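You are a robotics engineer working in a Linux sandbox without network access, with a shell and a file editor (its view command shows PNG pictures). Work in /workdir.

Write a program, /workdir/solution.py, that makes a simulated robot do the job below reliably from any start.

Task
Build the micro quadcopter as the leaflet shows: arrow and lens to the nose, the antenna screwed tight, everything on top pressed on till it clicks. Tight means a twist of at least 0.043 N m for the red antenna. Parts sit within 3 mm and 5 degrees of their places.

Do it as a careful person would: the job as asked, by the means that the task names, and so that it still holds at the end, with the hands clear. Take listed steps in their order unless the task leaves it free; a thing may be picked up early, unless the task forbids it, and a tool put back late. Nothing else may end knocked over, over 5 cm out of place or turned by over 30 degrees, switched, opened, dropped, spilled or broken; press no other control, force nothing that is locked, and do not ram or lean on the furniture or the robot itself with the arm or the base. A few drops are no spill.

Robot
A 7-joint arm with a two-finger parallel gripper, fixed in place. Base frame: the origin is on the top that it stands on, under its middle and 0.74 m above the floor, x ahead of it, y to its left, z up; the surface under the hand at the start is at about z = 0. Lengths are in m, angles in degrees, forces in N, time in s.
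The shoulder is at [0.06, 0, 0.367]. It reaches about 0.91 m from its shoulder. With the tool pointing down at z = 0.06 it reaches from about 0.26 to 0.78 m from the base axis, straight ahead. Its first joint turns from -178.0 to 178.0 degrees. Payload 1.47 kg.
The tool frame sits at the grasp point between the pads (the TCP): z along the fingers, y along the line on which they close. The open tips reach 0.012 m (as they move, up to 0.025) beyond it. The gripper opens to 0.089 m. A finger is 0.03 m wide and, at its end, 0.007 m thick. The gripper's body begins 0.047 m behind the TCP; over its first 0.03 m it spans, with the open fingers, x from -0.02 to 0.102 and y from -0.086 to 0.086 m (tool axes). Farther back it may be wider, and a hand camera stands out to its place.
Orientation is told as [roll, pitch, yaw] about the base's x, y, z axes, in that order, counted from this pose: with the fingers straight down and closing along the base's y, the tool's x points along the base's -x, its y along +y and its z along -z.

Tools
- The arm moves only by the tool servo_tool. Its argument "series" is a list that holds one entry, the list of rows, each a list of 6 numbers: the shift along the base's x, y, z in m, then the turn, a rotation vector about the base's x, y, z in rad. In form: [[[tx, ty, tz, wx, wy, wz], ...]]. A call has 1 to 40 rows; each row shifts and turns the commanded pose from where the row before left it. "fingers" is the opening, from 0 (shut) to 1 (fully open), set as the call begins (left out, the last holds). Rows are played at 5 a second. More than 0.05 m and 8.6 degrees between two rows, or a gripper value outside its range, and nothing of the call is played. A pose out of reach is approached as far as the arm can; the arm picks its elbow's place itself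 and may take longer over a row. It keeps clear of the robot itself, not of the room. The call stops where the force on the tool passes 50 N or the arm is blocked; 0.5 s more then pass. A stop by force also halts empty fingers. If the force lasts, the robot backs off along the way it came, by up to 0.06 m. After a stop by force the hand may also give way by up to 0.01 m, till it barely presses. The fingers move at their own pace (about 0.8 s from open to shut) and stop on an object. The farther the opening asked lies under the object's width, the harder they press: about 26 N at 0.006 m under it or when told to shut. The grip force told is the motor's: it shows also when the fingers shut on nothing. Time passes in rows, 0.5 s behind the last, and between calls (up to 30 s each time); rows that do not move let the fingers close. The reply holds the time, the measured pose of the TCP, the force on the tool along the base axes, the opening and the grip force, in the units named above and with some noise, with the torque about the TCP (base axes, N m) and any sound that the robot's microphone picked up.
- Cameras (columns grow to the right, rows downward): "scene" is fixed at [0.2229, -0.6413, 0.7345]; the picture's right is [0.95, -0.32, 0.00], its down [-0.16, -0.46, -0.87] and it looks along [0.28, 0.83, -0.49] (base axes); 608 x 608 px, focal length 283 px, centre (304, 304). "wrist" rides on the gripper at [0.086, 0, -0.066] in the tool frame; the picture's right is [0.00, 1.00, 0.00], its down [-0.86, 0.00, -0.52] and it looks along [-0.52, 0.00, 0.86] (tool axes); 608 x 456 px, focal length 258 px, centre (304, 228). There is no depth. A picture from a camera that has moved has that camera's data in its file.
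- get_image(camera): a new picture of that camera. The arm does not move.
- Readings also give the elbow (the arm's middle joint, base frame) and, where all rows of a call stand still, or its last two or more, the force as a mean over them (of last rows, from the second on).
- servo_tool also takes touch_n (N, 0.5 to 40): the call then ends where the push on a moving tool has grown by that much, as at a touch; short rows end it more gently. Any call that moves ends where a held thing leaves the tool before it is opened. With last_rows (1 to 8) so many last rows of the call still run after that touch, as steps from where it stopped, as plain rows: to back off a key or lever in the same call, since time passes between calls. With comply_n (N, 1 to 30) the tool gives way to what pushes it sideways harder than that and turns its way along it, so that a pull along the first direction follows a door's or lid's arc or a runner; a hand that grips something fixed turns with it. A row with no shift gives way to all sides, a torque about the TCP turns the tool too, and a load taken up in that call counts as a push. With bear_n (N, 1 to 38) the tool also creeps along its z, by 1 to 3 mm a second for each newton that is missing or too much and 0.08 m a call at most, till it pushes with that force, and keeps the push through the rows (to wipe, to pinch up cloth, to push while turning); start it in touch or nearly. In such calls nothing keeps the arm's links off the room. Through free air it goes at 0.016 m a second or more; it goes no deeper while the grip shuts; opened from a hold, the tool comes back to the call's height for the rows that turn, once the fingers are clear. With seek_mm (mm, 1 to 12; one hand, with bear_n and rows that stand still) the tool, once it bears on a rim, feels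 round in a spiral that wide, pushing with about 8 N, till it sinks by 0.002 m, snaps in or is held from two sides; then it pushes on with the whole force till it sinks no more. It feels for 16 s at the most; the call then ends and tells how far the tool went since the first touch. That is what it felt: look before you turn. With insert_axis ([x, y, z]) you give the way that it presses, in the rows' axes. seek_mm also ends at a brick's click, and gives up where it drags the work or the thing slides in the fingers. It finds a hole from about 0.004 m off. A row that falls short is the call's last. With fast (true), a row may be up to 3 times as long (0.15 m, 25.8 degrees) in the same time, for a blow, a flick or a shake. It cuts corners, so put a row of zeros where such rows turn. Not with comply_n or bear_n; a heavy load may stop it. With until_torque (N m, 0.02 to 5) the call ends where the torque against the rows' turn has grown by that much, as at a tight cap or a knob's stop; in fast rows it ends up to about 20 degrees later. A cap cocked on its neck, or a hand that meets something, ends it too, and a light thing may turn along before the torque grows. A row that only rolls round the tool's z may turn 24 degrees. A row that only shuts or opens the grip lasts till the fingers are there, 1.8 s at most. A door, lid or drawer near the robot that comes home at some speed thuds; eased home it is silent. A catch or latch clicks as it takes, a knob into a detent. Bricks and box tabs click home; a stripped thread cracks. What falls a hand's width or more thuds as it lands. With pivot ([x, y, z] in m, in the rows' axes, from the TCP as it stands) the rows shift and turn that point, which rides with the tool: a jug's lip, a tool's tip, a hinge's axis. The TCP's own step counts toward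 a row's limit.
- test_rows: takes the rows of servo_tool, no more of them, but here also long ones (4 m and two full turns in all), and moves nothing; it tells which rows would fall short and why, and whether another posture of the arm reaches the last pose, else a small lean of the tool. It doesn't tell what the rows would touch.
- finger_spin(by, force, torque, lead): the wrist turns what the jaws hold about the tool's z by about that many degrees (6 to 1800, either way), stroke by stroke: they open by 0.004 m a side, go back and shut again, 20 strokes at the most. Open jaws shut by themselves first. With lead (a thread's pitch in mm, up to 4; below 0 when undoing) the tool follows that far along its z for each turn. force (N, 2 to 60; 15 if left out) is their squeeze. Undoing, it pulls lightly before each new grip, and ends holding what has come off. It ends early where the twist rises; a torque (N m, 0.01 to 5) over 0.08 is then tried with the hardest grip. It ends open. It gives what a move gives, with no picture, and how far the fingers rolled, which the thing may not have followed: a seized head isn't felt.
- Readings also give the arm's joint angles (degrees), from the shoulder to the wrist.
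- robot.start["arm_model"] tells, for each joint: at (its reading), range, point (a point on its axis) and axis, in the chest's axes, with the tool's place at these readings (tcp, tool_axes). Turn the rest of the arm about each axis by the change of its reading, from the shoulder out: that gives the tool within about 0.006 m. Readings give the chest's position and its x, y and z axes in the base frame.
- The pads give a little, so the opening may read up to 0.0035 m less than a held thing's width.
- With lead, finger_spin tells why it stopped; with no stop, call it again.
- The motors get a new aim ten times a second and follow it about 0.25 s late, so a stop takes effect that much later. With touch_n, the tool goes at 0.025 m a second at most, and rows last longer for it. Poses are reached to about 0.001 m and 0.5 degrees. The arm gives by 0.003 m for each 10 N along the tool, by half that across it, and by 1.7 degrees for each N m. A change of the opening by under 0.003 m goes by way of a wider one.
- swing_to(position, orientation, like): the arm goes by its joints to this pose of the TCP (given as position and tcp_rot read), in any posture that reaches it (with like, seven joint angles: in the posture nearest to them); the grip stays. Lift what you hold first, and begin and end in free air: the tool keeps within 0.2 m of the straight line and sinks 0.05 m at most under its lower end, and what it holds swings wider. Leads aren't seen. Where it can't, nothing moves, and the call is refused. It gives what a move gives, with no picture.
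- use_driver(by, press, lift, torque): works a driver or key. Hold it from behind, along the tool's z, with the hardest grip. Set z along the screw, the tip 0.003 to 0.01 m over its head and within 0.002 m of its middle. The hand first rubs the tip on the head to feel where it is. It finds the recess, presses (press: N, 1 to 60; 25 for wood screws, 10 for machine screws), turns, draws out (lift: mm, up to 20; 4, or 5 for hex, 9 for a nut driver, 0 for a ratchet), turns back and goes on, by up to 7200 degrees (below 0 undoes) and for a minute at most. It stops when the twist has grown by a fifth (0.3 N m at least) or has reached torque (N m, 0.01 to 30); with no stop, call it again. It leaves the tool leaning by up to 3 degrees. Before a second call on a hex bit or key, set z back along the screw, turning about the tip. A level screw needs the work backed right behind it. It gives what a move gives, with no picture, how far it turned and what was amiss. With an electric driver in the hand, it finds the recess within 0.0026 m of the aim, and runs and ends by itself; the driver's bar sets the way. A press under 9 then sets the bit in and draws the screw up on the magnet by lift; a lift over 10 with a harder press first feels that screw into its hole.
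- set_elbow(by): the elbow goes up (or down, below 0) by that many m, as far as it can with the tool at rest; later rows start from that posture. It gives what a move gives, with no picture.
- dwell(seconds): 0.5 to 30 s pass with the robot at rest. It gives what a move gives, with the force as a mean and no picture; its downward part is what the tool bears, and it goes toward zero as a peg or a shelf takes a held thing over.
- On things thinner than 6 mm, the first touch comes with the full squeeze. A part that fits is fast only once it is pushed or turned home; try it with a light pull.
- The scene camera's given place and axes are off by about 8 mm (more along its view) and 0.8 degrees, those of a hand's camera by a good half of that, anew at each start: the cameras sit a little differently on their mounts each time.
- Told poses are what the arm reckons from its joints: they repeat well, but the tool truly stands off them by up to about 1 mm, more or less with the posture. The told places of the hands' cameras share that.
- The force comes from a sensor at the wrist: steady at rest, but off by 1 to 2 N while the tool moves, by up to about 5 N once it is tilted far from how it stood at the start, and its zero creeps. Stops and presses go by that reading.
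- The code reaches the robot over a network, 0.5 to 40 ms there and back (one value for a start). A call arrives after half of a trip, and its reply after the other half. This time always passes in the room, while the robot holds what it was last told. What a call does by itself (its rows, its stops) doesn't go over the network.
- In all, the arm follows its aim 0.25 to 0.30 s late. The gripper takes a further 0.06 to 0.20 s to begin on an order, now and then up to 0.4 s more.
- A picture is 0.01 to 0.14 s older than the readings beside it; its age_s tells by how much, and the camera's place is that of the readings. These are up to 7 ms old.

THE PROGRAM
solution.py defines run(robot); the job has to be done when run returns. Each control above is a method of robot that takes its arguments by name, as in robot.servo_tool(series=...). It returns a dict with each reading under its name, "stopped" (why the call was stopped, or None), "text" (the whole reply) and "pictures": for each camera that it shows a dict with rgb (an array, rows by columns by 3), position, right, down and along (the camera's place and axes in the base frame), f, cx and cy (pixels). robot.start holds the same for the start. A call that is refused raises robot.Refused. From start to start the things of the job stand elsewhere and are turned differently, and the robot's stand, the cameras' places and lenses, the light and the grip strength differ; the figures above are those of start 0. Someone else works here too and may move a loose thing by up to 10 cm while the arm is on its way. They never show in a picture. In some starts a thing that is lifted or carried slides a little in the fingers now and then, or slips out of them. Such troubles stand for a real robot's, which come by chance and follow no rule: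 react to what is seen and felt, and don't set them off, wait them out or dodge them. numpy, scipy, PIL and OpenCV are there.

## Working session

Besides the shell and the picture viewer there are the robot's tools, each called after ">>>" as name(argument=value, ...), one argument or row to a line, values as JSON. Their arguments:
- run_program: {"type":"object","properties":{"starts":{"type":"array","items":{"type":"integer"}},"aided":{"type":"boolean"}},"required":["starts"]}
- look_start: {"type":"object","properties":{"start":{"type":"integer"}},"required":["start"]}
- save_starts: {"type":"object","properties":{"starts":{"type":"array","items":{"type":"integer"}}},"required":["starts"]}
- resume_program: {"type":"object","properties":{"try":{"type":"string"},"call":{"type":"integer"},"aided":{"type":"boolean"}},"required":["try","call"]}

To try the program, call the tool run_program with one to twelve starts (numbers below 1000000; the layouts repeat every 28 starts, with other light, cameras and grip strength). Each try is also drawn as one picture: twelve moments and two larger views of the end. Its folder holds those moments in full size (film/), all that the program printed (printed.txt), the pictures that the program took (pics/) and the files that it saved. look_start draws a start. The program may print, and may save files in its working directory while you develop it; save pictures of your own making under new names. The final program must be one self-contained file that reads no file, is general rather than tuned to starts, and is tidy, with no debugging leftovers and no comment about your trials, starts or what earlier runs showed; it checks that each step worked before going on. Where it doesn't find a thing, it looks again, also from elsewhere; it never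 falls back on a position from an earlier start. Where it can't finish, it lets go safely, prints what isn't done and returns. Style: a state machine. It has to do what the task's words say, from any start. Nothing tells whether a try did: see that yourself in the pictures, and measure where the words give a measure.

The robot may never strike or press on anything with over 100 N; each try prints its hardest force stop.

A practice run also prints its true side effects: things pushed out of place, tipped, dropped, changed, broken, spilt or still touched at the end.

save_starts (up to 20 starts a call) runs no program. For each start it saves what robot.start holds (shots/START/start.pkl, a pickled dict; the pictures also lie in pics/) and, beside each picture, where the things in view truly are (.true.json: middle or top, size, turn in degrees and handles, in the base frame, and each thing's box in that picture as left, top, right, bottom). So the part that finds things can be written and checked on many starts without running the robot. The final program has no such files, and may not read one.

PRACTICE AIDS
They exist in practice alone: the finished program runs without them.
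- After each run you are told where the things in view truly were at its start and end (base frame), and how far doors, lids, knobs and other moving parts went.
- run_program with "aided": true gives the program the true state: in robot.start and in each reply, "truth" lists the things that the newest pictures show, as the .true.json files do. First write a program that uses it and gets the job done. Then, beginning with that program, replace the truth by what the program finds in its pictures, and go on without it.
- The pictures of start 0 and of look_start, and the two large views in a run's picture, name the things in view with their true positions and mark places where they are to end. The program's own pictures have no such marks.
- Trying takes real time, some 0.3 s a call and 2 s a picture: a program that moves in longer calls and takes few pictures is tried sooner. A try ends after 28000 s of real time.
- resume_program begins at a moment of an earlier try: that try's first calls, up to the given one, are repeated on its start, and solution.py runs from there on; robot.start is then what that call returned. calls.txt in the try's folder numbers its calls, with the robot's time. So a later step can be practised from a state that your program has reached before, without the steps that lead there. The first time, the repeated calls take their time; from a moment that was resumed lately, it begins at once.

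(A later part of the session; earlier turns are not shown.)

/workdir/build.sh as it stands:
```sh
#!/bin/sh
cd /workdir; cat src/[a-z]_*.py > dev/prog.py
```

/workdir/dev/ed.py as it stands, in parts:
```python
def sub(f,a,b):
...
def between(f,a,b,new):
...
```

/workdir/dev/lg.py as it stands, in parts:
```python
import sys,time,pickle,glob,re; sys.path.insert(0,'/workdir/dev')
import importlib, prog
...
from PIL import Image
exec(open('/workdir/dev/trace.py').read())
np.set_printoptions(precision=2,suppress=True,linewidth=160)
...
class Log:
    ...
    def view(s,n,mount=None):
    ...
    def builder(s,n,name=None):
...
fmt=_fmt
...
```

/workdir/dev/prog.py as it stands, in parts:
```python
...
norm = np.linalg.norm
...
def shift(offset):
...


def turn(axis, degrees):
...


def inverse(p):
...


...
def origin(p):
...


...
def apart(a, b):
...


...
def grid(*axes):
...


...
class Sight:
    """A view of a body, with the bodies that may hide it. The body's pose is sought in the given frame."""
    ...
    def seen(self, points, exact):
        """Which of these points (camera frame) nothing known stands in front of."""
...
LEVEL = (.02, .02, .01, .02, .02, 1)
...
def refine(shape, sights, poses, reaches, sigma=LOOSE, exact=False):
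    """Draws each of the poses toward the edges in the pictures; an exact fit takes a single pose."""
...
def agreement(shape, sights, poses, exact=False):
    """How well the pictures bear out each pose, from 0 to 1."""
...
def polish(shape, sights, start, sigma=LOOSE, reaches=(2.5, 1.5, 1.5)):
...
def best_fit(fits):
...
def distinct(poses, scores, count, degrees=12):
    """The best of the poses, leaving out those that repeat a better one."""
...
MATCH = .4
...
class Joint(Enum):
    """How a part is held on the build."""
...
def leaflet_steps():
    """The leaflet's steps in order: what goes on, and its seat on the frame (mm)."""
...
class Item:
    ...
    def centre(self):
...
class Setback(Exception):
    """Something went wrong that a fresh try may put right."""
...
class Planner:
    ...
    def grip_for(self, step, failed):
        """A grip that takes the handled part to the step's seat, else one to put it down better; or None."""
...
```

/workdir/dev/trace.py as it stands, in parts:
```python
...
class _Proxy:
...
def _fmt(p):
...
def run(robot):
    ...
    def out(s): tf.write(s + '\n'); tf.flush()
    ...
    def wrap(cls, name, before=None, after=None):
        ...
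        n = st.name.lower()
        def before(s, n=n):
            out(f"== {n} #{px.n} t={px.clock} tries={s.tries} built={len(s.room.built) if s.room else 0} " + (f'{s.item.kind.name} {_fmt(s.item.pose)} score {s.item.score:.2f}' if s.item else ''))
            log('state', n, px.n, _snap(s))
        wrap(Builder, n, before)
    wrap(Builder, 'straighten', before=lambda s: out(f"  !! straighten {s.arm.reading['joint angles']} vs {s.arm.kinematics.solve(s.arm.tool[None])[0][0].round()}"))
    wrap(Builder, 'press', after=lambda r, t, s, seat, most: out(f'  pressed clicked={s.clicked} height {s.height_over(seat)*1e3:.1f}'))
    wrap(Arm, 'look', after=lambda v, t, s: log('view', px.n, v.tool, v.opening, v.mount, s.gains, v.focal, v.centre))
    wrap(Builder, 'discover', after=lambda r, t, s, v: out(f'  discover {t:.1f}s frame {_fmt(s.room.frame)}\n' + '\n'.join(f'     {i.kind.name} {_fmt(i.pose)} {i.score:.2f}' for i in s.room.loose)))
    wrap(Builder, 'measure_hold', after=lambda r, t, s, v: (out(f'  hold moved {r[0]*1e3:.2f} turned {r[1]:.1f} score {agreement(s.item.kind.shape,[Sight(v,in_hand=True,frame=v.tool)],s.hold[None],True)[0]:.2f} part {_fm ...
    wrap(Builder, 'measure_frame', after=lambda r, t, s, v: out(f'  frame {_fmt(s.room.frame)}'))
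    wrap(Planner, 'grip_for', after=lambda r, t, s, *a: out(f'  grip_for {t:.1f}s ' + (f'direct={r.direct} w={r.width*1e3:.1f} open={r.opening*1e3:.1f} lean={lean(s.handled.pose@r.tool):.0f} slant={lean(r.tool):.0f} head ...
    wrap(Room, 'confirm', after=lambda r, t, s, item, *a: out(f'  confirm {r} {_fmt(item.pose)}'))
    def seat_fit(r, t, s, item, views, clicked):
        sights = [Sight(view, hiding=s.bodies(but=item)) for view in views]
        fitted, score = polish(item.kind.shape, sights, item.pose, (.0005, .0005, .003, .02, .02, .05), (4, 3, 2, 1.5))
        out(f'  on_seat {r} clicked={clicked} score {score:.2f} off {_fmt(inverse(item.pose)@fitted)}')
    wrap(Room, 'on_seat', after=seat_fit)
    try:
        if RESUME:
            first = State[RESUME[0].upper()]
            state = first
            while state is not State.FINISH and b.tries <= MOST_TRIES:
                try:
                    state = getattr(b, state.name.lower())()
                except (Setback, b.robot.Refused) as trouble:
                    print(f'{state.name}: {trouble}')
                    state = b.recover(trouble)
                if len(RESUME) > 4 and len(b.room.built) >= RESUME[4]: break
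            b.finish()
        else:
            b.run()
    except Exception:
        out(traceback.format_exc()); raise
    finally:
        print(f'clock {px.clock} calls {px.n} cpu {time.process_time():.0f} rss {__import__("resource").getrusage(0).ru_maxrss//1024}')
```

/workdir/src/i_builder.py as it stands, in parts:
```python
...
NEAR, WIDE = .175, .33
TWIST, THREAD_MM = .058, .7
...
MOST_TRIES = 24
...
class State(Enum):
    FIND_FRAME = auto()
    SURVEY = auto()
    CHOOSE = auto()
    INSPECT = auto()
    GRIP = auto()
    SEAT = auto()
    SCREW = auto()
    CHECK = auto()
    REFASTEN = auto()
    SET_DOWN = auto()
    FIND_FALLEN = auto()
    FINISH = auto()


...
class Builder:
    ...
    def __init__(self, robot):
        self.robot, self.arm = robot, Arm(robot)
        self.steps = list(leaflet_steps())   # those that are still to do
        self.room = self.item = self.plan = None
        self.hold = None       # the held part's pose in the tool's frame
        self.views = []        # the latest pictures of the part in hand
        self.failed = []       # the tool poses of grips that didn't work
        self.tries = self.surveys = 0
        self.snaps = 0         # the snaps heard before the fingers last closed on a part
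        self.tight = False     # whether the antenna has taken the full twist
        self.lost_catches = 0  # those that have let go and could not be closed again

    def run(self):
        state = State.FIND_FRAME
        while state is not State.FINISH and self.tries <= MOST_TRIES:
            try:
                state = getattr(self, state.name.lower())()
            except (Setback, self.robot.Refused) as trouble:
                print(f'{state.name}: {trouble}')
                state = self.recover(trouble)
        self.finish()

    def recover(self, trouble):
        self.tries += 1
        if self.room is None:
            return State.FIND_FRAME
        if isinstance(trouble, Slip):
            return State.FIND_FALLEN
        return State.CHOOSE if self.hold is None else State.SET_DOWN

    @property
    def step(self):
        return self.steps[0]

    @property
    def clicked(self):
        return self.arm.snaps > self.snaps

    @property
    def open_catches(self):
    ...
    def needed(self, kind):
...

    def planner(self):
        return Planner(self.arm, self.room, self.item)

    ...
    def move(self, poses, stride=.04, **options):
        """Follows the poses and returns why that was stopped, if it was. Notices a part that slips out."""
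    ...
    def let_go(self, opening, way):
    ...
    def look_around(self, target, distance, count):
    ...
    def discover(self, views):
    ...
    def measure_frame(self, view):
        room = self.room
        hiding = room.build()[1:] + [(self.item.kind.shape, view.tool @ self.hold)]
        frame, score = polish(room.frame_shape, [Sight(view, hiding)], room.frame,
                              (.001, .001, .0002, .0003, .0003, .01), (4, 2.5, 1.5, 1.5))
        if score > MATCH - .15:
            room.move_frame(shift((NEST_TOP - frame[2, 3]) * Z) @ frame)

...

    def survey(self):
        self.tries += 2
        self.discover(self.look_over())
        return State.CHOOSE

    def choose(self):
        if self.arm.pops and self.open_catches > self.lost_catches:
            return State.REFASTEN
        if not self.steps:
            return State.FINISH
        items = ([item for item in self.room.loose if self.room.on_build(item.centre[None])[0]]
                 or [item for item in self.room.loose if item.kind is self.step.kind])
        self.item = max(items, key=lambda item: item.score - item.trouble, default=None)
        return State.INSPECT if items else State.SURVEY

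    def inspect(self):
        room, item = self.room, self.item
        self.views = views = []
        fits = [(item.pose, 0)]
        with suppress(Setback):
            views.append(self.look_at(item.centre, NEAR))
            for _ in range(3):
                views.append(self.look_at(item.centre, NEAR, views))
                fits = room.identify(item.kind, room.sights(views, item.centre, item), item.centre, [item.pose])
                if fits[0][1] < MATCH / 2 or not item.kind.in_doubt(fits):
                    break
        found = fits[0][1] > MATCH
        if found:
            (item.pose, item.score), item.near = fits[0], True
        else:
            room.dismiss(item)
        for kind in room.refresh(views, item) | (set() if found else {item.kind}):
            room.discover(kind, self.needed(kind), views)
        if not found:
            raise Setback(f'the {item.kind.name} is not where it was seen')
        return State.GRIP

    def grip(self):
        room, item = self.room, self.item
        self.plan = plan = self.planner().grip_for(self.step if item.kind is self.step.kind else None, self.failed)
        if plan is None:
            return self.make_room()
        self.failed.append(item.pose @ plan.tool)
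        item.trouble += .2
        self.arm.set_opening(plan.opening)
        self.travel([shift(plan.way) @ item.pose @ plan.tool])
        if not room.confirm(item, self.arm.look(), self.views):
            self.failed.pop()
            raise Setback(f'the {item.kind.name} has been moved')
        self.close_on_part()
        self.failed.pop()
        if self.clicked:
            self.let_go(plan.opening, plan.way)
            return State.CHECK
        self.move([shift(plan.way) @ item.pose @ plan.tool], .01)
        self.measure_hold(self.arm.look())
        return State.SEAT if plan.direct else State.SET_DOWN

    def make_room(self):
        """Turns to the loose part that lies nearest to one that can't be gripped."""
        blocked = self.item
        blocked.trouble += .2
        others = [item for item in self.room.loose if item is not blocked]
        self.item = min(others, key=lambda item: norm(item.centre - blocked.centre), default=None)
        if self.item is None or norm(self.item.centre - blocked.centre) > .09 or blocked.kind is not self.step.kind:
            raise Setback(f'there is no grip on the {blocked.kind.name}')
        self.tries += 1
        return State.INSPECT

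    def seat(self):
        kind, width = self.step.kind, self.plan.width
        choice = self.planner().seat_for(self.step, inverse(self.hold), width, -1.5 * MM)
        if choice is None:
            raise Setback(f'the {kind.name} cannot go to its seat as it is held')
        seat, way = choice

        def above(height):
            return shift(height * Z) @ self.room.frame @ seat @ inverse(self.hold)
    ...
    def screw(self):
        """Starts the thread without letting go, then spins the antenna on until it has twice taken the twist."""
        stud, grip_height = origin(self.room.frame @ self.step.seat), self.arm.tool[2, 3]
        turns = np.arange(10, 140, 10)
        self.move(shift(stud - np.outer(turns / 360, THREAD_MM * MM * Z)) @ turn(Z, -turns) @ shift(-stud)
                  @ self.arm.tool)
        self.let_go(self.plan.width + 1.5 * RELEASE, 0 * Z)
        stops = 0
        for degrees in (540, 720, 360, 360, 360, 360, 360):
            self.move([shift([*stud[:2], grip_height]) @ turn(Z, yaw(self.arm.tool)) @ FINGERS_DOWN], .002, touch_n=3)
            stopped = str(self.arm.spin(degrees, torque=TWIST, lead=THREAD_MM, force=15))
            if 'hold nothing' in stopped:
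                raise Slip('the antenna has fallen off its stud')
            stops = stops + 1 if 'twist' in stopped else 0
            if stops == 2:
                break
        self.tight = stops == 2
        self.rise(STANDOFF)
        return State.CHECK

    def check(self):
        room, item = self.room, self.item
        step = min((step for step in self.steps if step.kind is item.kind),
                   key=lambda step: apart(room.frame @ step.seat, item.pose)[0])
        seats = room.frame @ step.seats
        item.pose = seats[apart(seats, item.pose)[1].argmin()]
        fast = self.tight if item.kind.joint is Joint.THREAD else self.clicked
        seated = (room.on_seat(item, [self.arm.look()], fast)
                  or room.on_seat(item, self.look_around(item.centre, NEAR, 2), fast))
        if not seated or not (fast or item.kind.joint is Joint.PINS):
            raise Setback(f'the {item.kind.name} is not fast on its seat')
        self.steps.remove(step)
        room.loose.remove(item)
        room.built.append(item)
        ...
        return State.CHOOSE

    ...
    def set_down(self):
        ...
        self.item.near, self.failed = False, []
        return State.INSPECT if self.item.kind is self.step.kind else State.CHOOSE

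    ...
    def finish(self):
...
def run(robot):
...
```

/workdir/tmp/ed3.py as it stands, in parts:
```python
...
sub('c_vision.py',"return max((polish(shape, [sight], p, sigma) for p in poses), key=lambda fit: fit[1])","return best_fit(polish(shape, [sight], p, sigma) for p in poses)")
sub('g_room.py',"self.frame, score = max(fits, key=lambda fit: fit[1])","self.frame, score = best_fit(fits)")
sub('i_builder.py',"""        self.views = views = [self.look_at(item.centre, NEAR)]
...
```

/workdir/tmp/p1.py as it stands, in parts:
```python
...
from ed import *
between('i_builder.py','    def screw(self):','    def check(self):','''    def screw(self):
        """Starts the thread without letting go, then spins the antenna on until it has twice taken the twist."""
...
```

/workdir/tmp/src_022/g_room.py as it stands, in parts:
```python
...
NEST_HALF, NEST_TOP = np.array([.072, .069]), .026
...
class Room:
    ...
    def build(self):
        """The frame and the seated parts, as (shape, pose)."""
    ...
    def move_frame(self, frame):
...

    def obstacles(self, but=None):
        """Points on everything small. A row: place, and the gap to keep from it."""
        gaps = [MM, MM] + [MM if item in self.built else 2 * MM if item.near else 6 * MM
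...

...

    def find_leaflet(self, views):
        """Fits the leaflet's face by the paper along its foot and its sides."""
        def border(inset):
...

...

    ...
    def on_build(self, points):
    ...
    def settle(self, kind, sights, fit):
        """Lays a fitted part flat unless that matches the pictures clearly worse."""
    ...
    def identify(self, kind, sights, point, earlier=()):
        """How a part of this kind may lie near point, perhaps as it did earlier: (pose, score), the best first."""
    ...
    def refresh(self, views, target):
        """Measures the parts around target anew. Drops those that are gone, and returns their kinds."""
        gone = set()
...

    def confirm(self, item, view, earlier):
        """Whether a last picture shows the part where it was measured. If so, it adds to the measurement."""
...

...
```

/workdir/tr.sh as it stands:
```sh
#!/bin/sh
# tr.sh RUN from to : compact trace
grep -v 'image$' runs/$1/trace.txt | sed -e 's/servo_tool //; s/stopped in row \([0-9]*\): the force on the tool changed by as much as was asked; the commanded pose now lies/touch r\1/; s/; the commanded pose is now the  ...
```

```bash
cd /workdir && cat > tmp/p2.py <<'E'
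import sys; sys.path.insert(0,'/workdir/dev')
from ed import *
f='i_builder.py'
sub(f,"    SURVEY = auto()\n","    REFIND_FRAME = auto()\n    SURVEY = auto()\n")
sub(f,"""        self.tight = False     # whether the antenna has taken the full twist
""","""        self.tight = False     # whether the antenna has taken the full twist
        self.jolted = False    # whether something went wrong that may have moved the frame
""")
between(f,"    def run(self):","    @property\n    def step(",'''    def run(self, state=State.FIND_FRAME):
        while state is not State.FINISH and self.tries <= MOST_TRIES:
            try:
                state = getattr(self, state.name.lower())()
            except (Setback, self.robot.Refused) as trouble:
                print(f'{state.name}: {trouble}')
                state = self.recover(state, trouble)
        self.finish()

    def recover(self, state, trouble):
        self.tries += 1
        if self.room is None:
            return State.FIND_FRAME
        if isinstance(trouble, Slip):
            return State.FIND_FALLEN
        self.jolted |= state in (State.SEAT, State.CHECK)
        return State.CHOOSE if self.hold is None else State.SET_DOWN

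''')
sub(f,"""    def planner(self):
""","""    def due(self, item):
        \"\"\"Whether a part is to go on now: the next step takes it, and no other lies in the way.\"\"\"
        return item.kind is self.step.kind and all(stray is item for stray in self.room.strays())

    def step_of(self, item, steps):
        \"\"\"The one of these steps on whose seat a part is.\"\"\"
        return min((step for step in steps if step.kind is item.kind),
                   key=lambda step: apart(self.room.frame @ step.seat, item.pose)[0])

    def planner(self):
""")
sub(f,"room.move_frame(shift((NEST_TOP - frame[2, 3]) * Z) @ frame)","room.move_frame(shift((room.frame[2, 3] - frame[2, 3]) * Z) @ frame)")
sub(f,"""    def survey(self):
""","""    def refind_frame(self):
        self.item, self.jolted = None, False
        self.room.follow_frame(self.look_around(origin(self.room.frame) + .01 * Z, NEAR + .01, 2))
        return State.CHOOSE

    def survey(self):
""")
between(f,"    def choose(self):","    def inspect(self):",'''    def choose(self):
        if self.jolted:
            return State.REFIND_FRAME
        if self.arm.pops and self.open_catches > self.lost_catches:
            return State.REFASTEN
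        if not self.steps:
            return State.FINISH
        items = self.room.strays() or [item for item in self.room.loose if item.kind is self.step.kind]
        self.item = max(items, key=lambda item: item.score - item.trouble, default=None)
        return State.INSPECT if items else State.SURVEY

''')
sub(f,"""        for kind in room.refresh(views, item) | (set() if found else {item.kind}):
            room.discover(kind, self.needed(kind), views)
        if not found:
            raise Setback(f'the {item.kind.name} is not where it was seen')
""","""        room.refresh(views, item)
        self.discover(views)
        if not found:
            raise Setback(f'the {item.kind.name} is not where it was seen')
""")
sub(f,"grip_for(self.step if item.kind is self.step.kind else None, self.failed)","grip_for(self.step if self.due(item) else None, self.failed)")
sub(f,"""            return State.CHECK
        self.move([shift(plan.way) @ item.pose @ plan.tool], .01)
""","""            return State.CHECK
        if item.kind.joint is Joint.THREAD and apart(room.frame @ self.step.seat, item.pose)[0] < item.kind.lead:
            return State.SCREW
        self.move([shift(plan.way) @ item.pose @ plan.tool], .01)
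""")
between(f,"    def make_room(self):","    def seat(self):",'''    def make_room(self):
        """Turns to the part that is nearest to one that can't be gripped. If that is seated, it comes off again."""
        room, blocked = self.room, self.item
        blocked.trouble += .2
        self.item = room.hindrance(blocked) if self.due(blocked) or blocked in room.strays() else None
        if self.item is None:
            raise Setback(f'there is no grip on the {blocked.kind.name}')
        self.tries += 1
        if self.item in room.loose:
            return State.INSPECT
        undone = self.step_of(self.item, leaflet_steps())
        self.steps = [step for step in leaflet_steps() if step in self.steps or step is undone]
        room.built.remove(self.item)
        room.loose.append(self.item)
        self.item.trouble, self.views = 0, []
        return State.GRIP

''')
sub(f,"""                  @ self.arm.tool)
        self.let_go(self.plan.width + 1.5""","""                  @ self.arm.tool, until_torque=1.5 * TWIST)
        self.let_go(self.plan.width + 1.5""")
sub(f,"""        step = min((step for step in self.steps if step.kind is item.kind),
                   key=lambda step: apart(room.frame @ step.seat, item.pose)[0])
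""","""        step = self.step_of(item, self.steps)
""")
sub(f,"return State.INSPECT if self.item.kind is self.step.kind else State.CHOOSE","return State.INSPECT if self.due(self.item) and not self.jolted else State.CHOOSE")
f='g_room.py'
sub(f,"""    def obstacles(self, but=None):
""","""    def strays(self):
        \"\"\"The loose parts that lie on the build, or in a ring.\"\"\"
        return [item for item in self.loose if self.on_build(item.centre[None])[0]
                or any(0 < norm(item.centre - ring.centre) < ring.kind.rim > item.kind.rim for ring in self.loose)]

    def hindrance(self, blocked):
        \"\"\"The nearest part that can be taken away from beside this one, or None.\"\"\"
        tree = KDTree(blocked.cloud)
        uppermost = {item: item for item in self.loose if item is not blocked}
        for item in self.built if blocked in self.strays() else []:
            if item.kind.joint is not Joint.THREAD:
                uppermost[item] = [other for other in self.built if norm((other.centre - item.centre)[:2]) < .015][-1]
        gaps = {item: tree.query(item.cloud)[0].min() for item in uppermost}
        near = [item for item in gaps if gaps[item] < .05]
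        return uppermost.get(min(near, key=lambda item: gaps[item] + .02 * item.trouble, default=None))

    def obstacles(self, but=None):
""")
sub(f,"""    def find_leaflet(self, views):
""","""    def follow_frame(self, views):
        \"\"\"Moves the frame to where the pictures show it, if it has left its place.\"\"\"
        shape, sights = self.frame_shape, [Sight(view, self.build()[1:]) for view in views]
        offsets = np.linspace(-.016, .016, 5)
        poses = shift(grid(offsets, offsets, [0]))[:, None] @ self.frame @ turn(Z, np.arange(-20, 21, 10))
        poses = refine(shape, sights, poses.reshape(-1, 4, 4), (8, 6, 4, 3, 2), LEVEL)
        frame, score = best_fit(polish(shape, sights, p) for p in distinct(poses, agreement(shape, sights, poses), 4, 3))
        if score > max(agreement(shape, sights, self.frame[None], True)[0] + .08, MATCH - .1):
            self.move_frame(frame)

    def find_leaflet(self, views):
""")
between(f,'        """Measures the parts around target anew.','    def confirm(','''        """Measures the parts around target anew, and drops those that are gone."""
        for item in [i for i in self.loose if i is not target and norm(i.centre - target.centre) < .12]:
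            sights = self.sights(views, item.centre, item)
            if len(sights) < 2:
                continue
            fit = self.settle(item.kind, sights, polish(item.kind.shape, sights, item.pose, reaches=(4, 2.5, 1.5)))
            if fit[1] < MATCH + .15:
                fit = self.identify(item.kind, sights, item.centre, [item.pose])[0]
            if fit[1] > MATCH - .1:
                (item.pose, item.score), item.near = fit, True
            else:
                self.loose.remove(item)

''')
f='/workdir/dev/trace.py'
sub(f,"state = b.recover(trouble)","state = b.recover(state, trouble)")
sub(f,"""    wrap(Builder, 'discover', after=lambda r, t, s, v: out(f'  discover {t:.1f}s frame {_fmt(s.room.frame)}\\n' + '\\n'.join(f'     {i.kind.name} {_fmt(i.pose)} {i.score:.2f}' for i in s.room.loose)))""",
"""    seen = []
    def discovered(r, t, s, v):
        new = [i for i in s.room.loose if i not in seen]; seen.extend(new)
        if new or t > .1: out(f'  discover {t:.1f}s missing {len(s.steps) - len(s.room.loose)} frame {_fmt(s.room.frame)}' + ''.join(f'\\n     {i.kind.name} {_fmt(i.pose)} {i.score:.2f}' for i in new))
    wrap(Builder, 'discover', after=discovered)
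    wrap(Room, 'follow_frame', after=lambda r, t, s, v: out(f'  follow_frame {t:.1f}s {_fmt(s.frame)}'))""")
E
python tmp/p2.py && ./build.sh && cat > tmp/f5.py <<'E'
import sys; sys.path.insert(0,'/workdir/dev')
from lg import *
for name,n,ns in (('022_start56',197,(200,203)),('022_start56',236,(239,242)),('022_start56',197,(206,209)),('022_start60',572,(572,575)),('022_start66',448,(448,451)),('022_start66',442,(442,445))):
    L=Log(name); B=L.builder(n); F=B.room.frame; t=time.time()
    B.room.follow_frame([L.view(k) for k in ns]); print(name,n,fmt(inverse(F)@B.room.frame),time.time()-t)
for name,n in (('022_start60',575),('022_start66',451)):
    L=Log(name); B=L.builder(n,'grip'); h=B.room.hindrance(B.item); print(h.kind.name,h.centre)
E
python tmp/f5.py
```

```text
022_start56 197 (-5.6,1.6,3.9) tilt 2.4 yaw -6.2 1.1563010215759277
022_start56 236 (-4.3,1.7,5.3) tilt 0.3 yaw -6.9 0.8504793643951416
022_start56 197 (-5.9,1.3,3.8) tilt 2.4 yaw -6.2 0.8622105121612549
022_start60 572 (0.0,0.0,0.0) tilt 0.0 yaw -0.0 0.956019401550293
022_start66 448 (-0.0,-0.0,0.0) tilt 0.0 yaw 0.0 0.9438157081604004
022_start66 442 (-0.0,-0.0,0.0) tilt 0.0 yaw 0.0 0.8706779479980469
duct [0.48 0.32 0.05]
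duct [0.42 0.24 0.05]
```

```bash
cd /workdir && python dev/resume.py 022_start60:575 022_start66:451:10
```

```text
resume /workdir/runs/022_start60 call 575 inspect
resume /workdir/runs/022_start66 call 451 inspect
```

>>> resume_program(
  try="022_start60",
  call=575,
)

```text
start 60: the program ran to its end; ended at 1674 s after 769 calls; force stops 0; side effects: none; picture: runs/026_start60/film.png
truly, at the start (base frame, m): green flight controller middle [0.776, 0.355, 0.007], turned 56.0 degrees; blue camera middle [0.639, 0.323, 0.028], turned -142.0 degrees; yellow cover middle [0.687, 0.436, 0.021], turned -69.0 degrees; slim purple battery middle [0.765, 0.159, 0.01], turned -177.0 degrees; red antenna middle [0.241, 0.236, 0.048], turned 45.0 degrees; white duct middle [0.233, 0.177, 0.029], turned 169.0 degrees; white duct middle [0.528, 0.083, 0.011], turned -60.0 degrees; white duct middle [0.322, 0.11, 0.02], turned 64.0 degrees; white duct middle [0.227, 0.297, 0.029], turned -169.0 degrees; orange propeller middle [0.392, 0.384, 0.025], turned 44.0 degrees; orange propeller middle [0.653, 0.15, 0.025], turned 79.0 degrees; green propeller middle [0.246, 0.102, 0.007], turned -97.0 degrees; green propeller middle [0.44, 0.116, 0.007], turned -69.0 degrees; carbon frame middle [0.425, 0.28, 0.042], turned 0.0 degrees; blue jig board middle [0.425, 0.28, 0.017], turned 0.0 degrees; quadcopter leaflet middle [0.409, 0.535, 0.133], turned 1.0 degrees
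truly, at the end (base frame, m): blue camera middle [0.379, 0.244, 0.049], turned 5.0 degrees; yellow cover middle [0.375, 0.295, 0.052], turned 5.0 degrees; slim purple battery middle [0.372, 0.295, 0.068], turned 5.0 degrees; red antenna middle [0.368, 0.342, 0.073], turned 48.0 degrees; white duct middle [0.329, 0.249, 0.044], turned 129.0 degrees; white duct middle [0.584, 0.221, 0.029], turned 95.0 degrees; white duct middle [0.428, 0.258, 0.057], turned 5.0 degrees; white duct middle [0.322, 0.333, 0.043], turned 125.0 degrees; orange propeller middle [0.416, 0.334, 0.033], turned -106.0 degrees; orange propeller middle [0.328, 0.249, 0.054], turned 5.0 degrees; green propeller middle [0.427, 0.258, 0.066], turned 5.0 degrees; carbon frame middle [0.376, 0.295, 0.044], turned 5.0 degrees; blue jig board middle [0.424, 0.28, 0.017], turned 0.0 degrees; quadcopter leaflet middle [0.409, 0.535, 0.133], turned 1.0 degrees
GRIP: the orange propeller slipped out of the fingers
SET_DOWN: the orange propeller slipped out of the fingers
SEAT: the duct does not go onto its seat
SEAT: the duct does not go onto its seat
Not done: duct, orange propeller.
clock 1674.1 calls 1344 cpu 48 rss 283
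```

>>> resume_program(
  try="022_start66",
  call=451,
)

```text
start 66: the program ran to its end; ended at 960 s after 143 calls; force stops 0; side effects: none; picture: runs/027_start66/film.png
truly, at the start (base frame, m): green flight controller middle [0.505, 0.131, 0.017], turned 127.0 degrees; blue camera middle [0.693, 0.219, 0.028], turned 27.0 degrees; yellow cover middle [0.679, 0.361, 0.031], turned 52.0 degrees; slim purple battery middle [0.791, 0.156, 0.009], turned 171.0 degrees; red antenna middle [0.169, 0.357, 0.03], turned 179.0 degrees; white duct middle [0.32, 0.344, 0.029], turned -121.0 degrees; white duct middle [0.59, 0.381, 0.029], turned -27.0 degrees; white duct middle [0.235, 0.305, 0.029], turned 0.0 degrees; white duct middle [0.335, 0.121, 0.022], turned 134.0 degrees; orange propeller middle [0.582, 0.115, 0.006], turned 98.0 degrees; orange propeller middle [0.565, 0.261, 0.025], turned 76.0 degrees; green propeller middle [0.8, 0.252, 0.007], turned -7.0 degrees; green propeller middle [0.708, 0.088, 0.007], turned 129.0 degrees; carbon frame middle [0.475, 0.28, 0.042], turned 0.0 degrees; blue jig board middle [0.475, 0.28, 0.017], turned 0.0 degrees
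truly, at the end (base frame, m): blue camera middle [0.475, 0.228, 0.047], turned 0.0 degrees; yellow cover middle [0.475, 0.279, 0.05], turned 180.0 degrees; slim purple battery middle [0.475, 0.279, 0.066], turned 0.0 degrees; red antenna middle [0.475, 0.326, 0.072], turned -29.0 degrees; white duct middle [0.425, 0.237, 0.048], turned 0.0 degrees; white duct middle [0.425, 0.321, 0.048], turned 120.0 degrees; white duct middle [0.525, 0.237, 0.048], turned 120.0 degrees; white duct middle [0.525, 0.321, 0.048], turned 120.0 degrees; orange propeller middle [0.425, 0.237, 0.058], turned 180.0 degrees; orange propeller middle [0.415, 0.224, 0.043], turned -38.0 degrees; green propeller middle [0.8, 0.252, 0.007], turned -7.0 degrees; green propeller middle [0.708, 0.088, 0.007], turned 129.0 degrees; carbon frame middle [0.475, 0.279, 0.042], turned 0.0 degrees; blue jig board middle [0.475, 0.28, 0.017], turned 0.0 degrees; quadcopter leaflet middle [0.49, 0.553, 0.133], turned -2.0 degrees
INSPECT: the orange propeller is not where it was seen
Not done: green propeller, green propeller, orange propeller.
clock 960.3 calls 594 cpu 54 rss 289
```

```bash
cd /workdir && ./tr.sh 026_start60 586 700 170 | grep -v "test_rows"
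```

```text
  #587 t=943.5 8 {touch_n: 4} p=[0.475,0.3241,0.0671] rot=[0.3,0.3,-134.4] F=[-0.3,0.4,0.7] w=0.0739 g=0.1 j=[28,36,10,115,-12,30,1]
  #588 t=945.2 1 {fingers: 0.0} p=[0.4753,0.3239,0.0671] rot=[0.4,0.2,-134.2] F=[1.2,-1.7,0.7] w=0.0568 g=27.9 j=[28,36,10,115,-12,30,1] HEARD pop
  #589 t=946.7 4 p=[0.4746,0.3233,0.1064] rot=[-0.1,0.1,-134.1] F=[-0.2,0.1,0.3] w=0.0568 g=27.3 j=[26,31,12,115,-10,34,-1]
  hold moved 0.27 turned 0.2 score 0.82 part (473.9,322.8,77.0) tilt 0.6 yaw -119.2
== set_down #590 t=946.7 tries=5 built=11 duct (475.2,323.2,37.8) tilt 0.4 yaw -119.2 score 0.73
  #592 t=949.2 8 p=[0.5858,0.2212,0.0723] rot=[0.4,0.1,-153.1] F=[-0.4,0.1,0.8] w=0.0568 g=27.1 j=[18,41,5,103,-7,36,0]
  hold moved 0.43 turned 0.3 score 0.82 part (584.8,220.5,42.7) tilt 0.0 yaw -138.3
  #594 t=951.2 6 {touch_n: 3} p=[0.586,0.2209,0.0506] rot=[0.4,0.1,-153.1] F=[-0.2,0.1,0.7] w=0.0568 g=27.2 j=[18,44,5,103,-7,33,1]
  #595 t=952.7 5 {touch_n: 2} p=[0.5857,0.2207,0.0481] rot=[0.4,0.1,-153.1] F=[-0.5,0.2,1.4] w=0.0568 g=26.9 j=[18,44,5,103,-7,33,1] STOP touch r5 on the rows line,as far
  #596 t=953.8 1 {fingers: 0.81} p=[0.5857,0.2208,0.048] rot=[0.4,0.1,-153.1] F=[-0.2,0.3,0.7] w=0.0719 g=0.1 j=[18,44,5,103,-7,33,1]
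  #597 t=955.2 4 p=[0.5862,0.2205,0.0881] rot=[0.4,0.1,-153.1] F=[0.0,0.2,0.8] w=0.0719 g=0.1 j=[18,39,6,104,-6,37,0]
== choose #597 t=955.2 tries=6 built=11 duct (584.7,220.0,18.5) tilt 0.0 yaw -138.3 score 0.73
== inspect #597 t=955.2 tries=6 built=11 orange propeller (462.0,332.0,30.3) tilt 49.0 yaw -98.5 score 0.52
  #599 t=957.4 8 {fingers: 1.0} p=[0.4625,0.3323,0.1195] rot=[0.2,-0.4,-135.1] F=[-0.2,0.0,1.0] w=0.0888 g=0.2 j=[28,29,12,116,-10,36,2]
  #602 t=961.4 16 {fingers: 1.0} p=[0.456,0.3281,0.1204] rot=[0.0,-0.4,120.3] F=[-0.3,0.2,0.2] w=0.0888 g=0.0 j=[47,27,-7,118,6,35,95]
  discover 0.0s missing 0 frame (425.2,279.9,26.0) tilt 0.0 yaw 0.1
     duct (584.7,220.0,18.5) tilt 0.0 yaw -138.3 0.73
== grip #603 t=961.4 tries=6 built=11 orange propeller (459.2,333.5,39.3) tilt 166.2 yaw -104.9 score 0.78
  grip_for 4.5s direct=False w=49.2 open=75.2 lean=6 slant=170 heading=-34 at=[  0.  -15.6 -12.6]
  #604 t=967.4 1 {fingers: 0.846} p=[0.456,0.328,0.1202] rot=[0.1,-0.4,120.3] F=[-0.2,0.1,0.6] w=0.0749 g=0.1 j=[47,27,-7,118,6,35,95]
  #606 t=970.6 13 p=[0.472,0.3364,0.0947] rot=[6.1,0.6,-174.8] F=[-0.1,0.3,0.7] w=0.0749 g=0.0 j=[40,34,1,110,-9,39,43]
  confirm True (459.2,333.6,39.3) tilt 166.2 yaw -104.9
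  #609 t=973.0 9 {touch_n: 4} p=[0.4716,0.3321,0.0549] rot=[6.1,0.6,-174.8] F=[-0.2,0.1,0.7] w=0.0749 g=0.1 j=[40,39,0,110,-10,34,43]
  #610 t=974.4 1 {fingers: 0.0} p=[0.4732,0.3302,0.0555] rot=[6.3,0.8,-174.3] F=[2.5,-1.7,0.0] w=0.0373 g=27.9 j=[40,39,0,110,-10,34,43]
  #611 t=976.0 5 p=[0.4663,0.3347,0.0911] rot=[6.2,0.0,-174.6] F=[-4.9,-0.8,-3.0] w=0.0149 g=28.1 j=[40,34,1,111,-9,38,43]
  !! grip: the orange propeller slipped out of the fingers
== find_fallen #611 t=976.0 tries=7 built=11 orange propeller (452.3,336.3,75.3) tilt 166.9 yaw -105.1 score 0.78
  #612 t=977.2 4 {touch_n: 5} p=[0.464,0.3349,0.0967] rot=[6.2,-0.4,-174.4] F=[-0.2,0.1,0.3] w=0.0149 g=27.4 j=[40,33,1,111,-9,40,42] STOP touch r3 on the rows line,as fa
  #614 t=979.4 8 {fingers: 1.0} p=[0.4975,0.3418,0.187] rot=[0.3,0.0,-165.3] F=[-0.1,0.1,0.7] w=0.0884 g=0.0 j=[34,26,5,107,-3,48,26]
  #617 t=983.2 16 {fingers: 1.0} p=[0.4059,0.3447,0.1864] rot=[18.2,8.7,-73.5] F=[-0.2,0.1,0.6] w=0.0884 g=0.1 j=[24,9,19,141,-18,11,-46]
  discover 0.3s missing 0 frame (425.2,279.9,26.0) tilt 0.0 yaw 0.1
     orange propeller (363.0,232.5,49.9) tilt 92.8 yaw 175.5 0.52
== choose #618 t=983.2 tries=7 built=11 
== inspect #618 t=983.2 tries=7 built=11 orange propeller (363.0,232.5,49.9) tilt 92.8 yaw 175.5 score 0.52
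  #620 t=988.4 21 {fingers: 1.0} p=[0.3649,0.2202,0.1344] rot=[0.1,0.1,165.2] F=[-0.3,0.1,0.9] w=0.0884 g=0.0 j=[20,6,15,148,-4,26,53]
  #623 t=993.3 21 {fingers: 1.0} p=[0.364,0.2319,0.1351] rot=[-0.1,-0.2,-45.2] F=[-0.4,0.1,0.7] w=0.0884 g=0.0 j=[8,7,29,147,-8,27,-92]
== grip #624 t=993.3 tries=7 built=11 orange propeller (380.2,237.4,57.0) tilt 0.4 yaw -175.8 score 0.56
  grip_for 1.1s direct=False w=11.4 open=27.4 lean=0 slant=0 heading=-2 at=[-0.  -0.  33.1]
  #625 t=996.3 1 {fingers: 0.308} p=[0.3638,0.2318,0.1348] rot=[-0.1,-0.2,-45.3] F=[-0.4,0.2,0.6] w=0.0277 g=0.0 j=[8,7,28,147,-8,27,-92]
  #627 t=999.9 15 p=[0.381,0.2368,0.1305] rot=[-0.3,-0.1,-145.9] F=[-0.3,0.1,0.8] w=0.0277 g=0.1 j=[19,10,17,144,-5,27,6]
  confirm True (380.1,237.4,57.0) tilt 0.2 yaw -175.7
  #630 t=1002.3 9 {touch_n: 4} p=[0.3799,0.2375,0.0893] rot=[-0.3,-0.1,-145.8] F=[-0.2,0.1,0.9] w=0.0277 g=0.1 j=[21,17,14,143,-11,20,10]
  #631 t=1003.5 1 {fingers: 0.0} p=[0.38,0.2375,0.0893] rot=[0.1,-0.4,-145.8] F=[0.0,0.0,0.8] w=0.0119 g=27.6 j=[21,17,14,143,-12,21,11]
  #632 t=1005.0 5 p=[0.3798,0.2373,0.1293] rot=[0.1,-0.6,-145.8] F=[-0.5,0.1,-1.3] w=0.0116 g=28.0 j=[19,10,17,143,-6,28,7]
  hold moved 1.01 turned 4.9 score 0.41 part (380.3,237.2,97.8) tilt 1.0 yaw -170.9
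== set_down #633 t=1005.0 tries=7 built=11 orange propeller (380.1,237.4,57.0) tilt 0.2 yaw -175.7 score 0.56
  #635 t=1006.6 9 p=[0.32,0.2778,0.1292] rot=[-0.2,-0.2,-132.3] F=[-2.8,2.5,0.6] w=0.0 g=22.1 j=[24,8,22,147,-6,26,4] STOP stopped in row 5: the held thing left the tool
  !! set_down: the orange propeller slipped out of the fingers
== find_fallen #635 t=1006.6 tries=9 built=11 orange propeller (320.6,278.1,97.7) tilt 0.6 yaw -157.4 score 0.56
  #636 t=1008.4 4 {touch_n: 5} p=[0.3234,0.2744,0.1592] rot=[0.0,-0.1,-133.1] F=[-0.3,0.1,0.3] w=0.0 g=22.9 j=[23,2,23,147,-1,32,0]
  #638 t=1009.8 4 {fingers: 1.0} p=[0.3551,0.306,0.1793] rot=[0.0,0.1,-134.9] F=[-0.4,0.1,1.0] w=0.0888 g=0.0 j=[23,6,23,137,-4,37,4]
  #641 t=1013.8 17 {fingers: 1.0} p=[0.2785,0.2938,0.1798] rot=[0.2,-0.1,-15.0] F=[-0.2,0.1,0.8] w=0.0888 g=0.1 j=[26,-5,28,150,4,35,-115]
  discover 0.4s missing 0 frame (425.2,279.9,26.0) tilt 0.0 yaw 0.1
     orange propeller (332.5,247.2,47.9) tilt 6.4 yaw 3.9 0.69
== choose #642 t=1013.8 tries=9 built=11 
== inspect #642 t=1013.8 tries=9 built=11 duct (584.7,220.0,18.5) tilt 0.0 yaw -138.3 score 0.73
  #644 t=1018.5 18 {fingers: 1.0} p=[0.5911,0.2212,0.1154] rot=[0.0,0.0,-119.9] F=[-0.4,0.2,0.5] w=0.0888 g=0.0 j=[18,37,5,102,-4,41,-35]
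  #647 t=1022.7 18 {fingers: 1.0} p=[0.583,0.2147,0.1141] rot=[-0.1,0.1,120.0] F=[-0.6,0.3,0.9] w=0.0888 g=0.1 j=[39,37,-18,105,17,41,71]
  #650 t=1026.7 10 {fingers: 1.0} p=[0.5885,0.216,0.1145] rot=[0.2,0.2,179.8] F=[-0.1,0.1,0.8] w=0.0888 g=0.1 j=[28,36,-6,104,5,40,19]
  #653 t=1034.0 25 {fingers: 1.0} p=[0.5818,0.2253,0.1145] rot=[-0.1,-0.1,-0.1] F=[-0.4,0.2,0.7] w=0.0888 g=0.0 j=[-2,40,29,103,-27,44,-139]
== grip #654 t=1034.0 tries=9 built=11 duct (582.2,219.5,18.0) tilt 0.0 yaw -18.3 score 0.83
  grip_for 0.5s direct=True w=58.0 open=74.0 lean=0 slant=0 heading=4 at=[ 0.   0.  29.2]
  #655 t=1037.9 1 {fingers: 0.832} p=[0.5818,0.2254,0.1145] rot=[-0.1,-0.1,-0.2] F=[-0.2,0.2,0.6] w=0.0739 g=0.0 j=[-2,40,29,103,-27,44,-139]
  #657 t=1043.1 22 p=[0.5822,0.2201,0.0878] rot=[-0.2,0.0,-153.2] F=[-0.3,0.0,0.7] w=0.0739 g=0.0 j=[24,39,-1,105,1,37,-5]
  confirm True (582.2,219.5,18.0) tilt 0.0 yaw -18.1
  #660 t=1046.0 9 {touch_n: 4} p=[0.582,0.2204,0.047] rot=[-0.2,0.1,-153.2] F=[-0.3,0.1,0.8] w=0.0739 g=0.1 j=[24,44,-1,104,1,32,-5]
  #661 t=1047.7 1 {fingers: 0.0} p=[0.5822,0.2206,0.0468] rot=[0.0,0.0,-153.2] F=[-0.5,-0.1,0.8] w=0.0568 g=27.8 j=[24,44,-1,103,1,32,-5]
  #662 t=1049.2 5 p=[0.5817,0.2191,0.0873] rot=[0.0,-0.1,-153.2] F=[-0.4,0.3,0.4] w=0.0568 g=27.4 j=[24,39,-1,105,1,37,-5]
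  hold moved 1.23 turned 0.5 score 0.79 part (582.1,219.2,59.2) tilt 0.1 yaw -17.7
== seat #663 t=1049.2 tries=9 built=11 duct (582.2,219.5,18.0) tilt 0.0 yaw -18.1 score 0.83
  #665 t=1051.5 7 p=[0.4747,0.3222,0.0977] rot=[0.1,-0.4,-135.3] F=[-0.3,0.2,0.6] w=0.0568 g=27.7 j=[34,32,4,115,-4,34,-4]
  hold moved 0.33 turned 0.3 score 0.81 part (475.2,322.5,69.8) tilt 0.4 yaw 0.4
  frame (425.2,279.9,26.0) tilt 0.0 yaw 0.1
  #667 t=1052.9 3 {touch_n: 3} p=[0.4747,0.3222,0.088] rot=[0.1,-0.3,-135.3] F=[-0.3,0.1,0.5] w=0.0568 g=28.0 j=[34,33,4,115,-4,32,-4]
  #668 t=1057.9 22 {touch_n: 3} p=[0.4745,0.3211,0.0654] rot=[0.1,-0.4,-135.3] F=[0.2,0.0,0.7] w=0.0568 g=27.7 j=[34,36,4,115,-5,30,-4]
  #669 t=1058.6 1 p=[0.4747,0.3212,0.0645] rot=[0.1,-0.4,-135.3] F=[-0.2,0.3,0.5] w=0.0568 g=27.8 j=[34,36,4,115,-5,30,-4]
  #670 t=1059.4 1 p=[0.4747,0.3212,0.0646] rot=[0.1,-0.4,-135.3] F=[-0.3,0.4,0.7] w=0.0568 g=27.7 j=[34,36,4,115,-5,30,-4]
  #671 t=1060.2 1 p=[0.4743,0.3215,0.0634] rot=[0.1,-0.4,-135.3] F=[-0.2,0.3,0.5] w=0.0568 g=27.7 j=[34,36,4,115,-5,30,-4]
  #672 t=1060.9 1 p=[0.4746,0.3212,0.0625] rot=[0.1,-0.4,-135.3] F=[-0.4,0.4,0.5] w=0.0568 g=28.3 j=[34,36,4,115,-5,30,-4]
  #673 t=1061.7 1 p=[0.4746,0.3212,0.0626] rot=[0.1,-0.4,-135.3] F=[-0.4,0.3,0.6] w=0.0568 g=27.7 j=[34,36,4,115,-5,30,-4]
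  #674 t=1062.4 1 p=[0.4747,0.3213,0.0622] rot=[0.0,-0.3,-135.3] F=[-0.9,0.1,2.7] w=0.0568 g=27.5 j=[34,36,4,115,-5,29,-4]
  #675 t=1063.2 1 p=[0.4747,0.3213,0.0622] rot=[0.0,-0.3,-135.3] F=[-1.0,-0.4,3.7] w=0.0568 g=27.2 j=[34,36,4,115,-5,29,-4]
  #676 t=1063.9 1 p=[0.4747,0.3213,0.0622] rot=[0.0,-0.2,-135.4] F=[-0.4,-0.7,5.0] w=0.0568 g=27.3 j=[34,36,4,115,-5,29,-4]
  #677 t=1064.7 1 p=[0.4747,0.3213,0.0622] rot=[-0.1,-0.2,-135.3] F=[-1.1,-1.2,7.2] w=0.0568 g=28.2 j=[34,36,4,115,-5,29,-4]
  #678 t=1065.4 1 p=[0.4747,0.3214,0.0621] rot=[-0.1,-0.2,-135.3] F=[-1.1,-1.4,7.1] w=0.0568 g=27.0 j=[34,36,4,115,-5,29,-4]
  #679 t=1066.2 1 p=[0.4748,0.3214,0.0621] rot=[-0.2,-0.2,-135.3] F=[-2.5,-2.1,9.2] w=0.0568 g=27.6 j=[34,36,4,115,-5,29,-4]
  #680 t=1066.9 1 p=[0.4748,0.3214,0.0621] rot=[-0.2,-0.2,-135.3] F=[-3.3,-3.0,11.5] w=0.0568 g=27.2 j=[34,37,4,115,-5,29,-4]
  #681 t=1067.7 1 p=[0.4749,0.3215,0.0621] rot=[-0.2,-0.1,-135.3] F=[-2.2,-1.6,10.6] w=0.0568 g=27.7 j=[34,36,4,115,-5,29,-4]
  #682 t=1068.4 1 p=[0.4748,0.3215,0.0621] rot=[-0.1,-0.1,-135.3] F=[-1.9,-1.9,12.1] w=0.0568 g=28.1 j=[34,36,4,115,-5,29,-4]
  #683 t=1069.2 1 p=[0.4749,0.3215,0.0621] rot=[-0.1,-0.1,-135.4] F=[-2.7,-2.4,14.2] w=0.0568 g=27.4 j=[34,36,4,115,-5,29,-4]
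  #684 t=1069.9 1 p=[0.4749,0.3216,0.0621] rot=[-0.1,-0.1,-135.4] F=[-2.7,-2.5,14.2] w=0.0568 g=27.3 j=[34,36,4,115,-5,29,-4]
  #685 t=1070.7 1 p=[0.4749,0.3216,0.0621] rot=[-0.1,0.1,-135.4] F=[-1.6,-1.6,14.8] w=0.0568 g=27.3 j=[34,36,4,115,-5,29,-4]
  #686 t=1071.4 1 p=[0.4749,0.3216,0.0621] rot=[-0.1,0.1,-135.4] F=[-2.4,-2.4,17.0] w=0.0568 g=27.7 j=[34,36,4,115,-5,29,-4]
  #687 t=1072.2 1 p=[0.4749,0.3217,0.0621] rot=[-0.1,0.1,-135.4] F=[-2.2,-2.3,17.0] w=0.0568 g=27.5 j=[34,36,4,115,-5,29,-4]
  #688 t=1072.9 1 p=[0.475,0.3217,0.062] rot=[-0.1,0.1,-135.4] F=[-2.9,-1.6,18.3] w=0.0568 g=27.9 j=[34,36,4,115,-5,29,-4]
  #689 t=1073.7 1 p=[0.475,0.3217,0.062] rot=[0.0,0.2,-135.4] F=[-2.1,-2.1,19.8] w=0.0568 g=27.6 j=[34,36,4,115,-5,28,-4]
  #690 t=1074.4 1 p=[0.4748,0.3219,0.0617] rot=[0.0,0.3,-135.5] F=[-3.3,-2.9,21.9] w=0.0568 g=27.6 j=[34,36,4,115,-5,28,-3]
  #691 t=1075.2 1 p=[0.4749,0.3219,0.0617] rot=[0.0,0.3,-135.5] F=[-2.7,-2.6,21.9] w=0.0568 g=27.6 j=[34,36,4,115,-5,28,-3]
  #692 t=1075.9 1 p=[0.4749,0.322,0.0617] rot=[0.1,0.4,-135.5] F=[-1.7,-1.7,22.5] w=0.0568 g=27.2 j=[34,36,4,115,-5,28,-3]
  #693 t=1076.7 1 p=[0.4749,0.322,0.0617] rot=[0.1,0.5,-135.4] F=[-1.9,-1.7,22.3] w=0.0568 g=27.5 j=[34,36,4,115,-5,28,-3]
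  #694 t=1077.5 1 p=[0.4749,0.322,0.0616] rot=[0.2,0.5,-135.5] F=[-2.7,-2.3,24.4] w=0.0568 g=28.4 j=[34,36,4,115,-5,28,-3]
  #695 t=1078.2 1 p=[0.4751,0.322,0.0618] rot=[-0.3,0.0,-135.5] F=[0.9,0.1,2.8] w=0.0568 g=27.0 j=[34,37,4,115,-4,29,-4]
  pressed clicked=False height -3.1
  #696 t=1079.2 1 {fingers: 0.731} p=[0.4741,0.3219,0.0607] rot=[-0.2,0.0,-135.5] F=[-0.1,0.2,0.6] w=0.0647 g=0.1 j=[34,37,4,115,-5,29,-4]
  #697 t=1080.9 1 {fingers: 0.0} p=[0.4742,0.322,0.0607] rot=[-0.2,0.0,-135.5] F=[-0.2,0.4,0.9] w=0.0568 g=28.4 j=[34,37,4,115,-5,29,-4]
  #698 t=1081.6 1 p=[0.4743,0.3221,0.0607] rot=[-0.1,0.0,-135.5] F=[-1.2,-0.4,3.1] w=0.0568 g=27.3 j=[34,37,4,115,-5,29,-4]
  #699 t=1082.4 1 p=[0.4743,0.3221,0.0607] rot=[-0.1,0.0,-135.5] F=[-0.8,0.1,3.3] w=0.0568 g=27.5 j=[34,37,4,115,-5,29,-4]
  #700 t=1083.1 1 p=[0.4744,0.3221,0.0606] rot=[-0.1,0.1,-135.5] F=[-2.0,-0.8,5.8] w=0.0568 g=27.9 j=[34,37,4,115,-5,29,-3]
```

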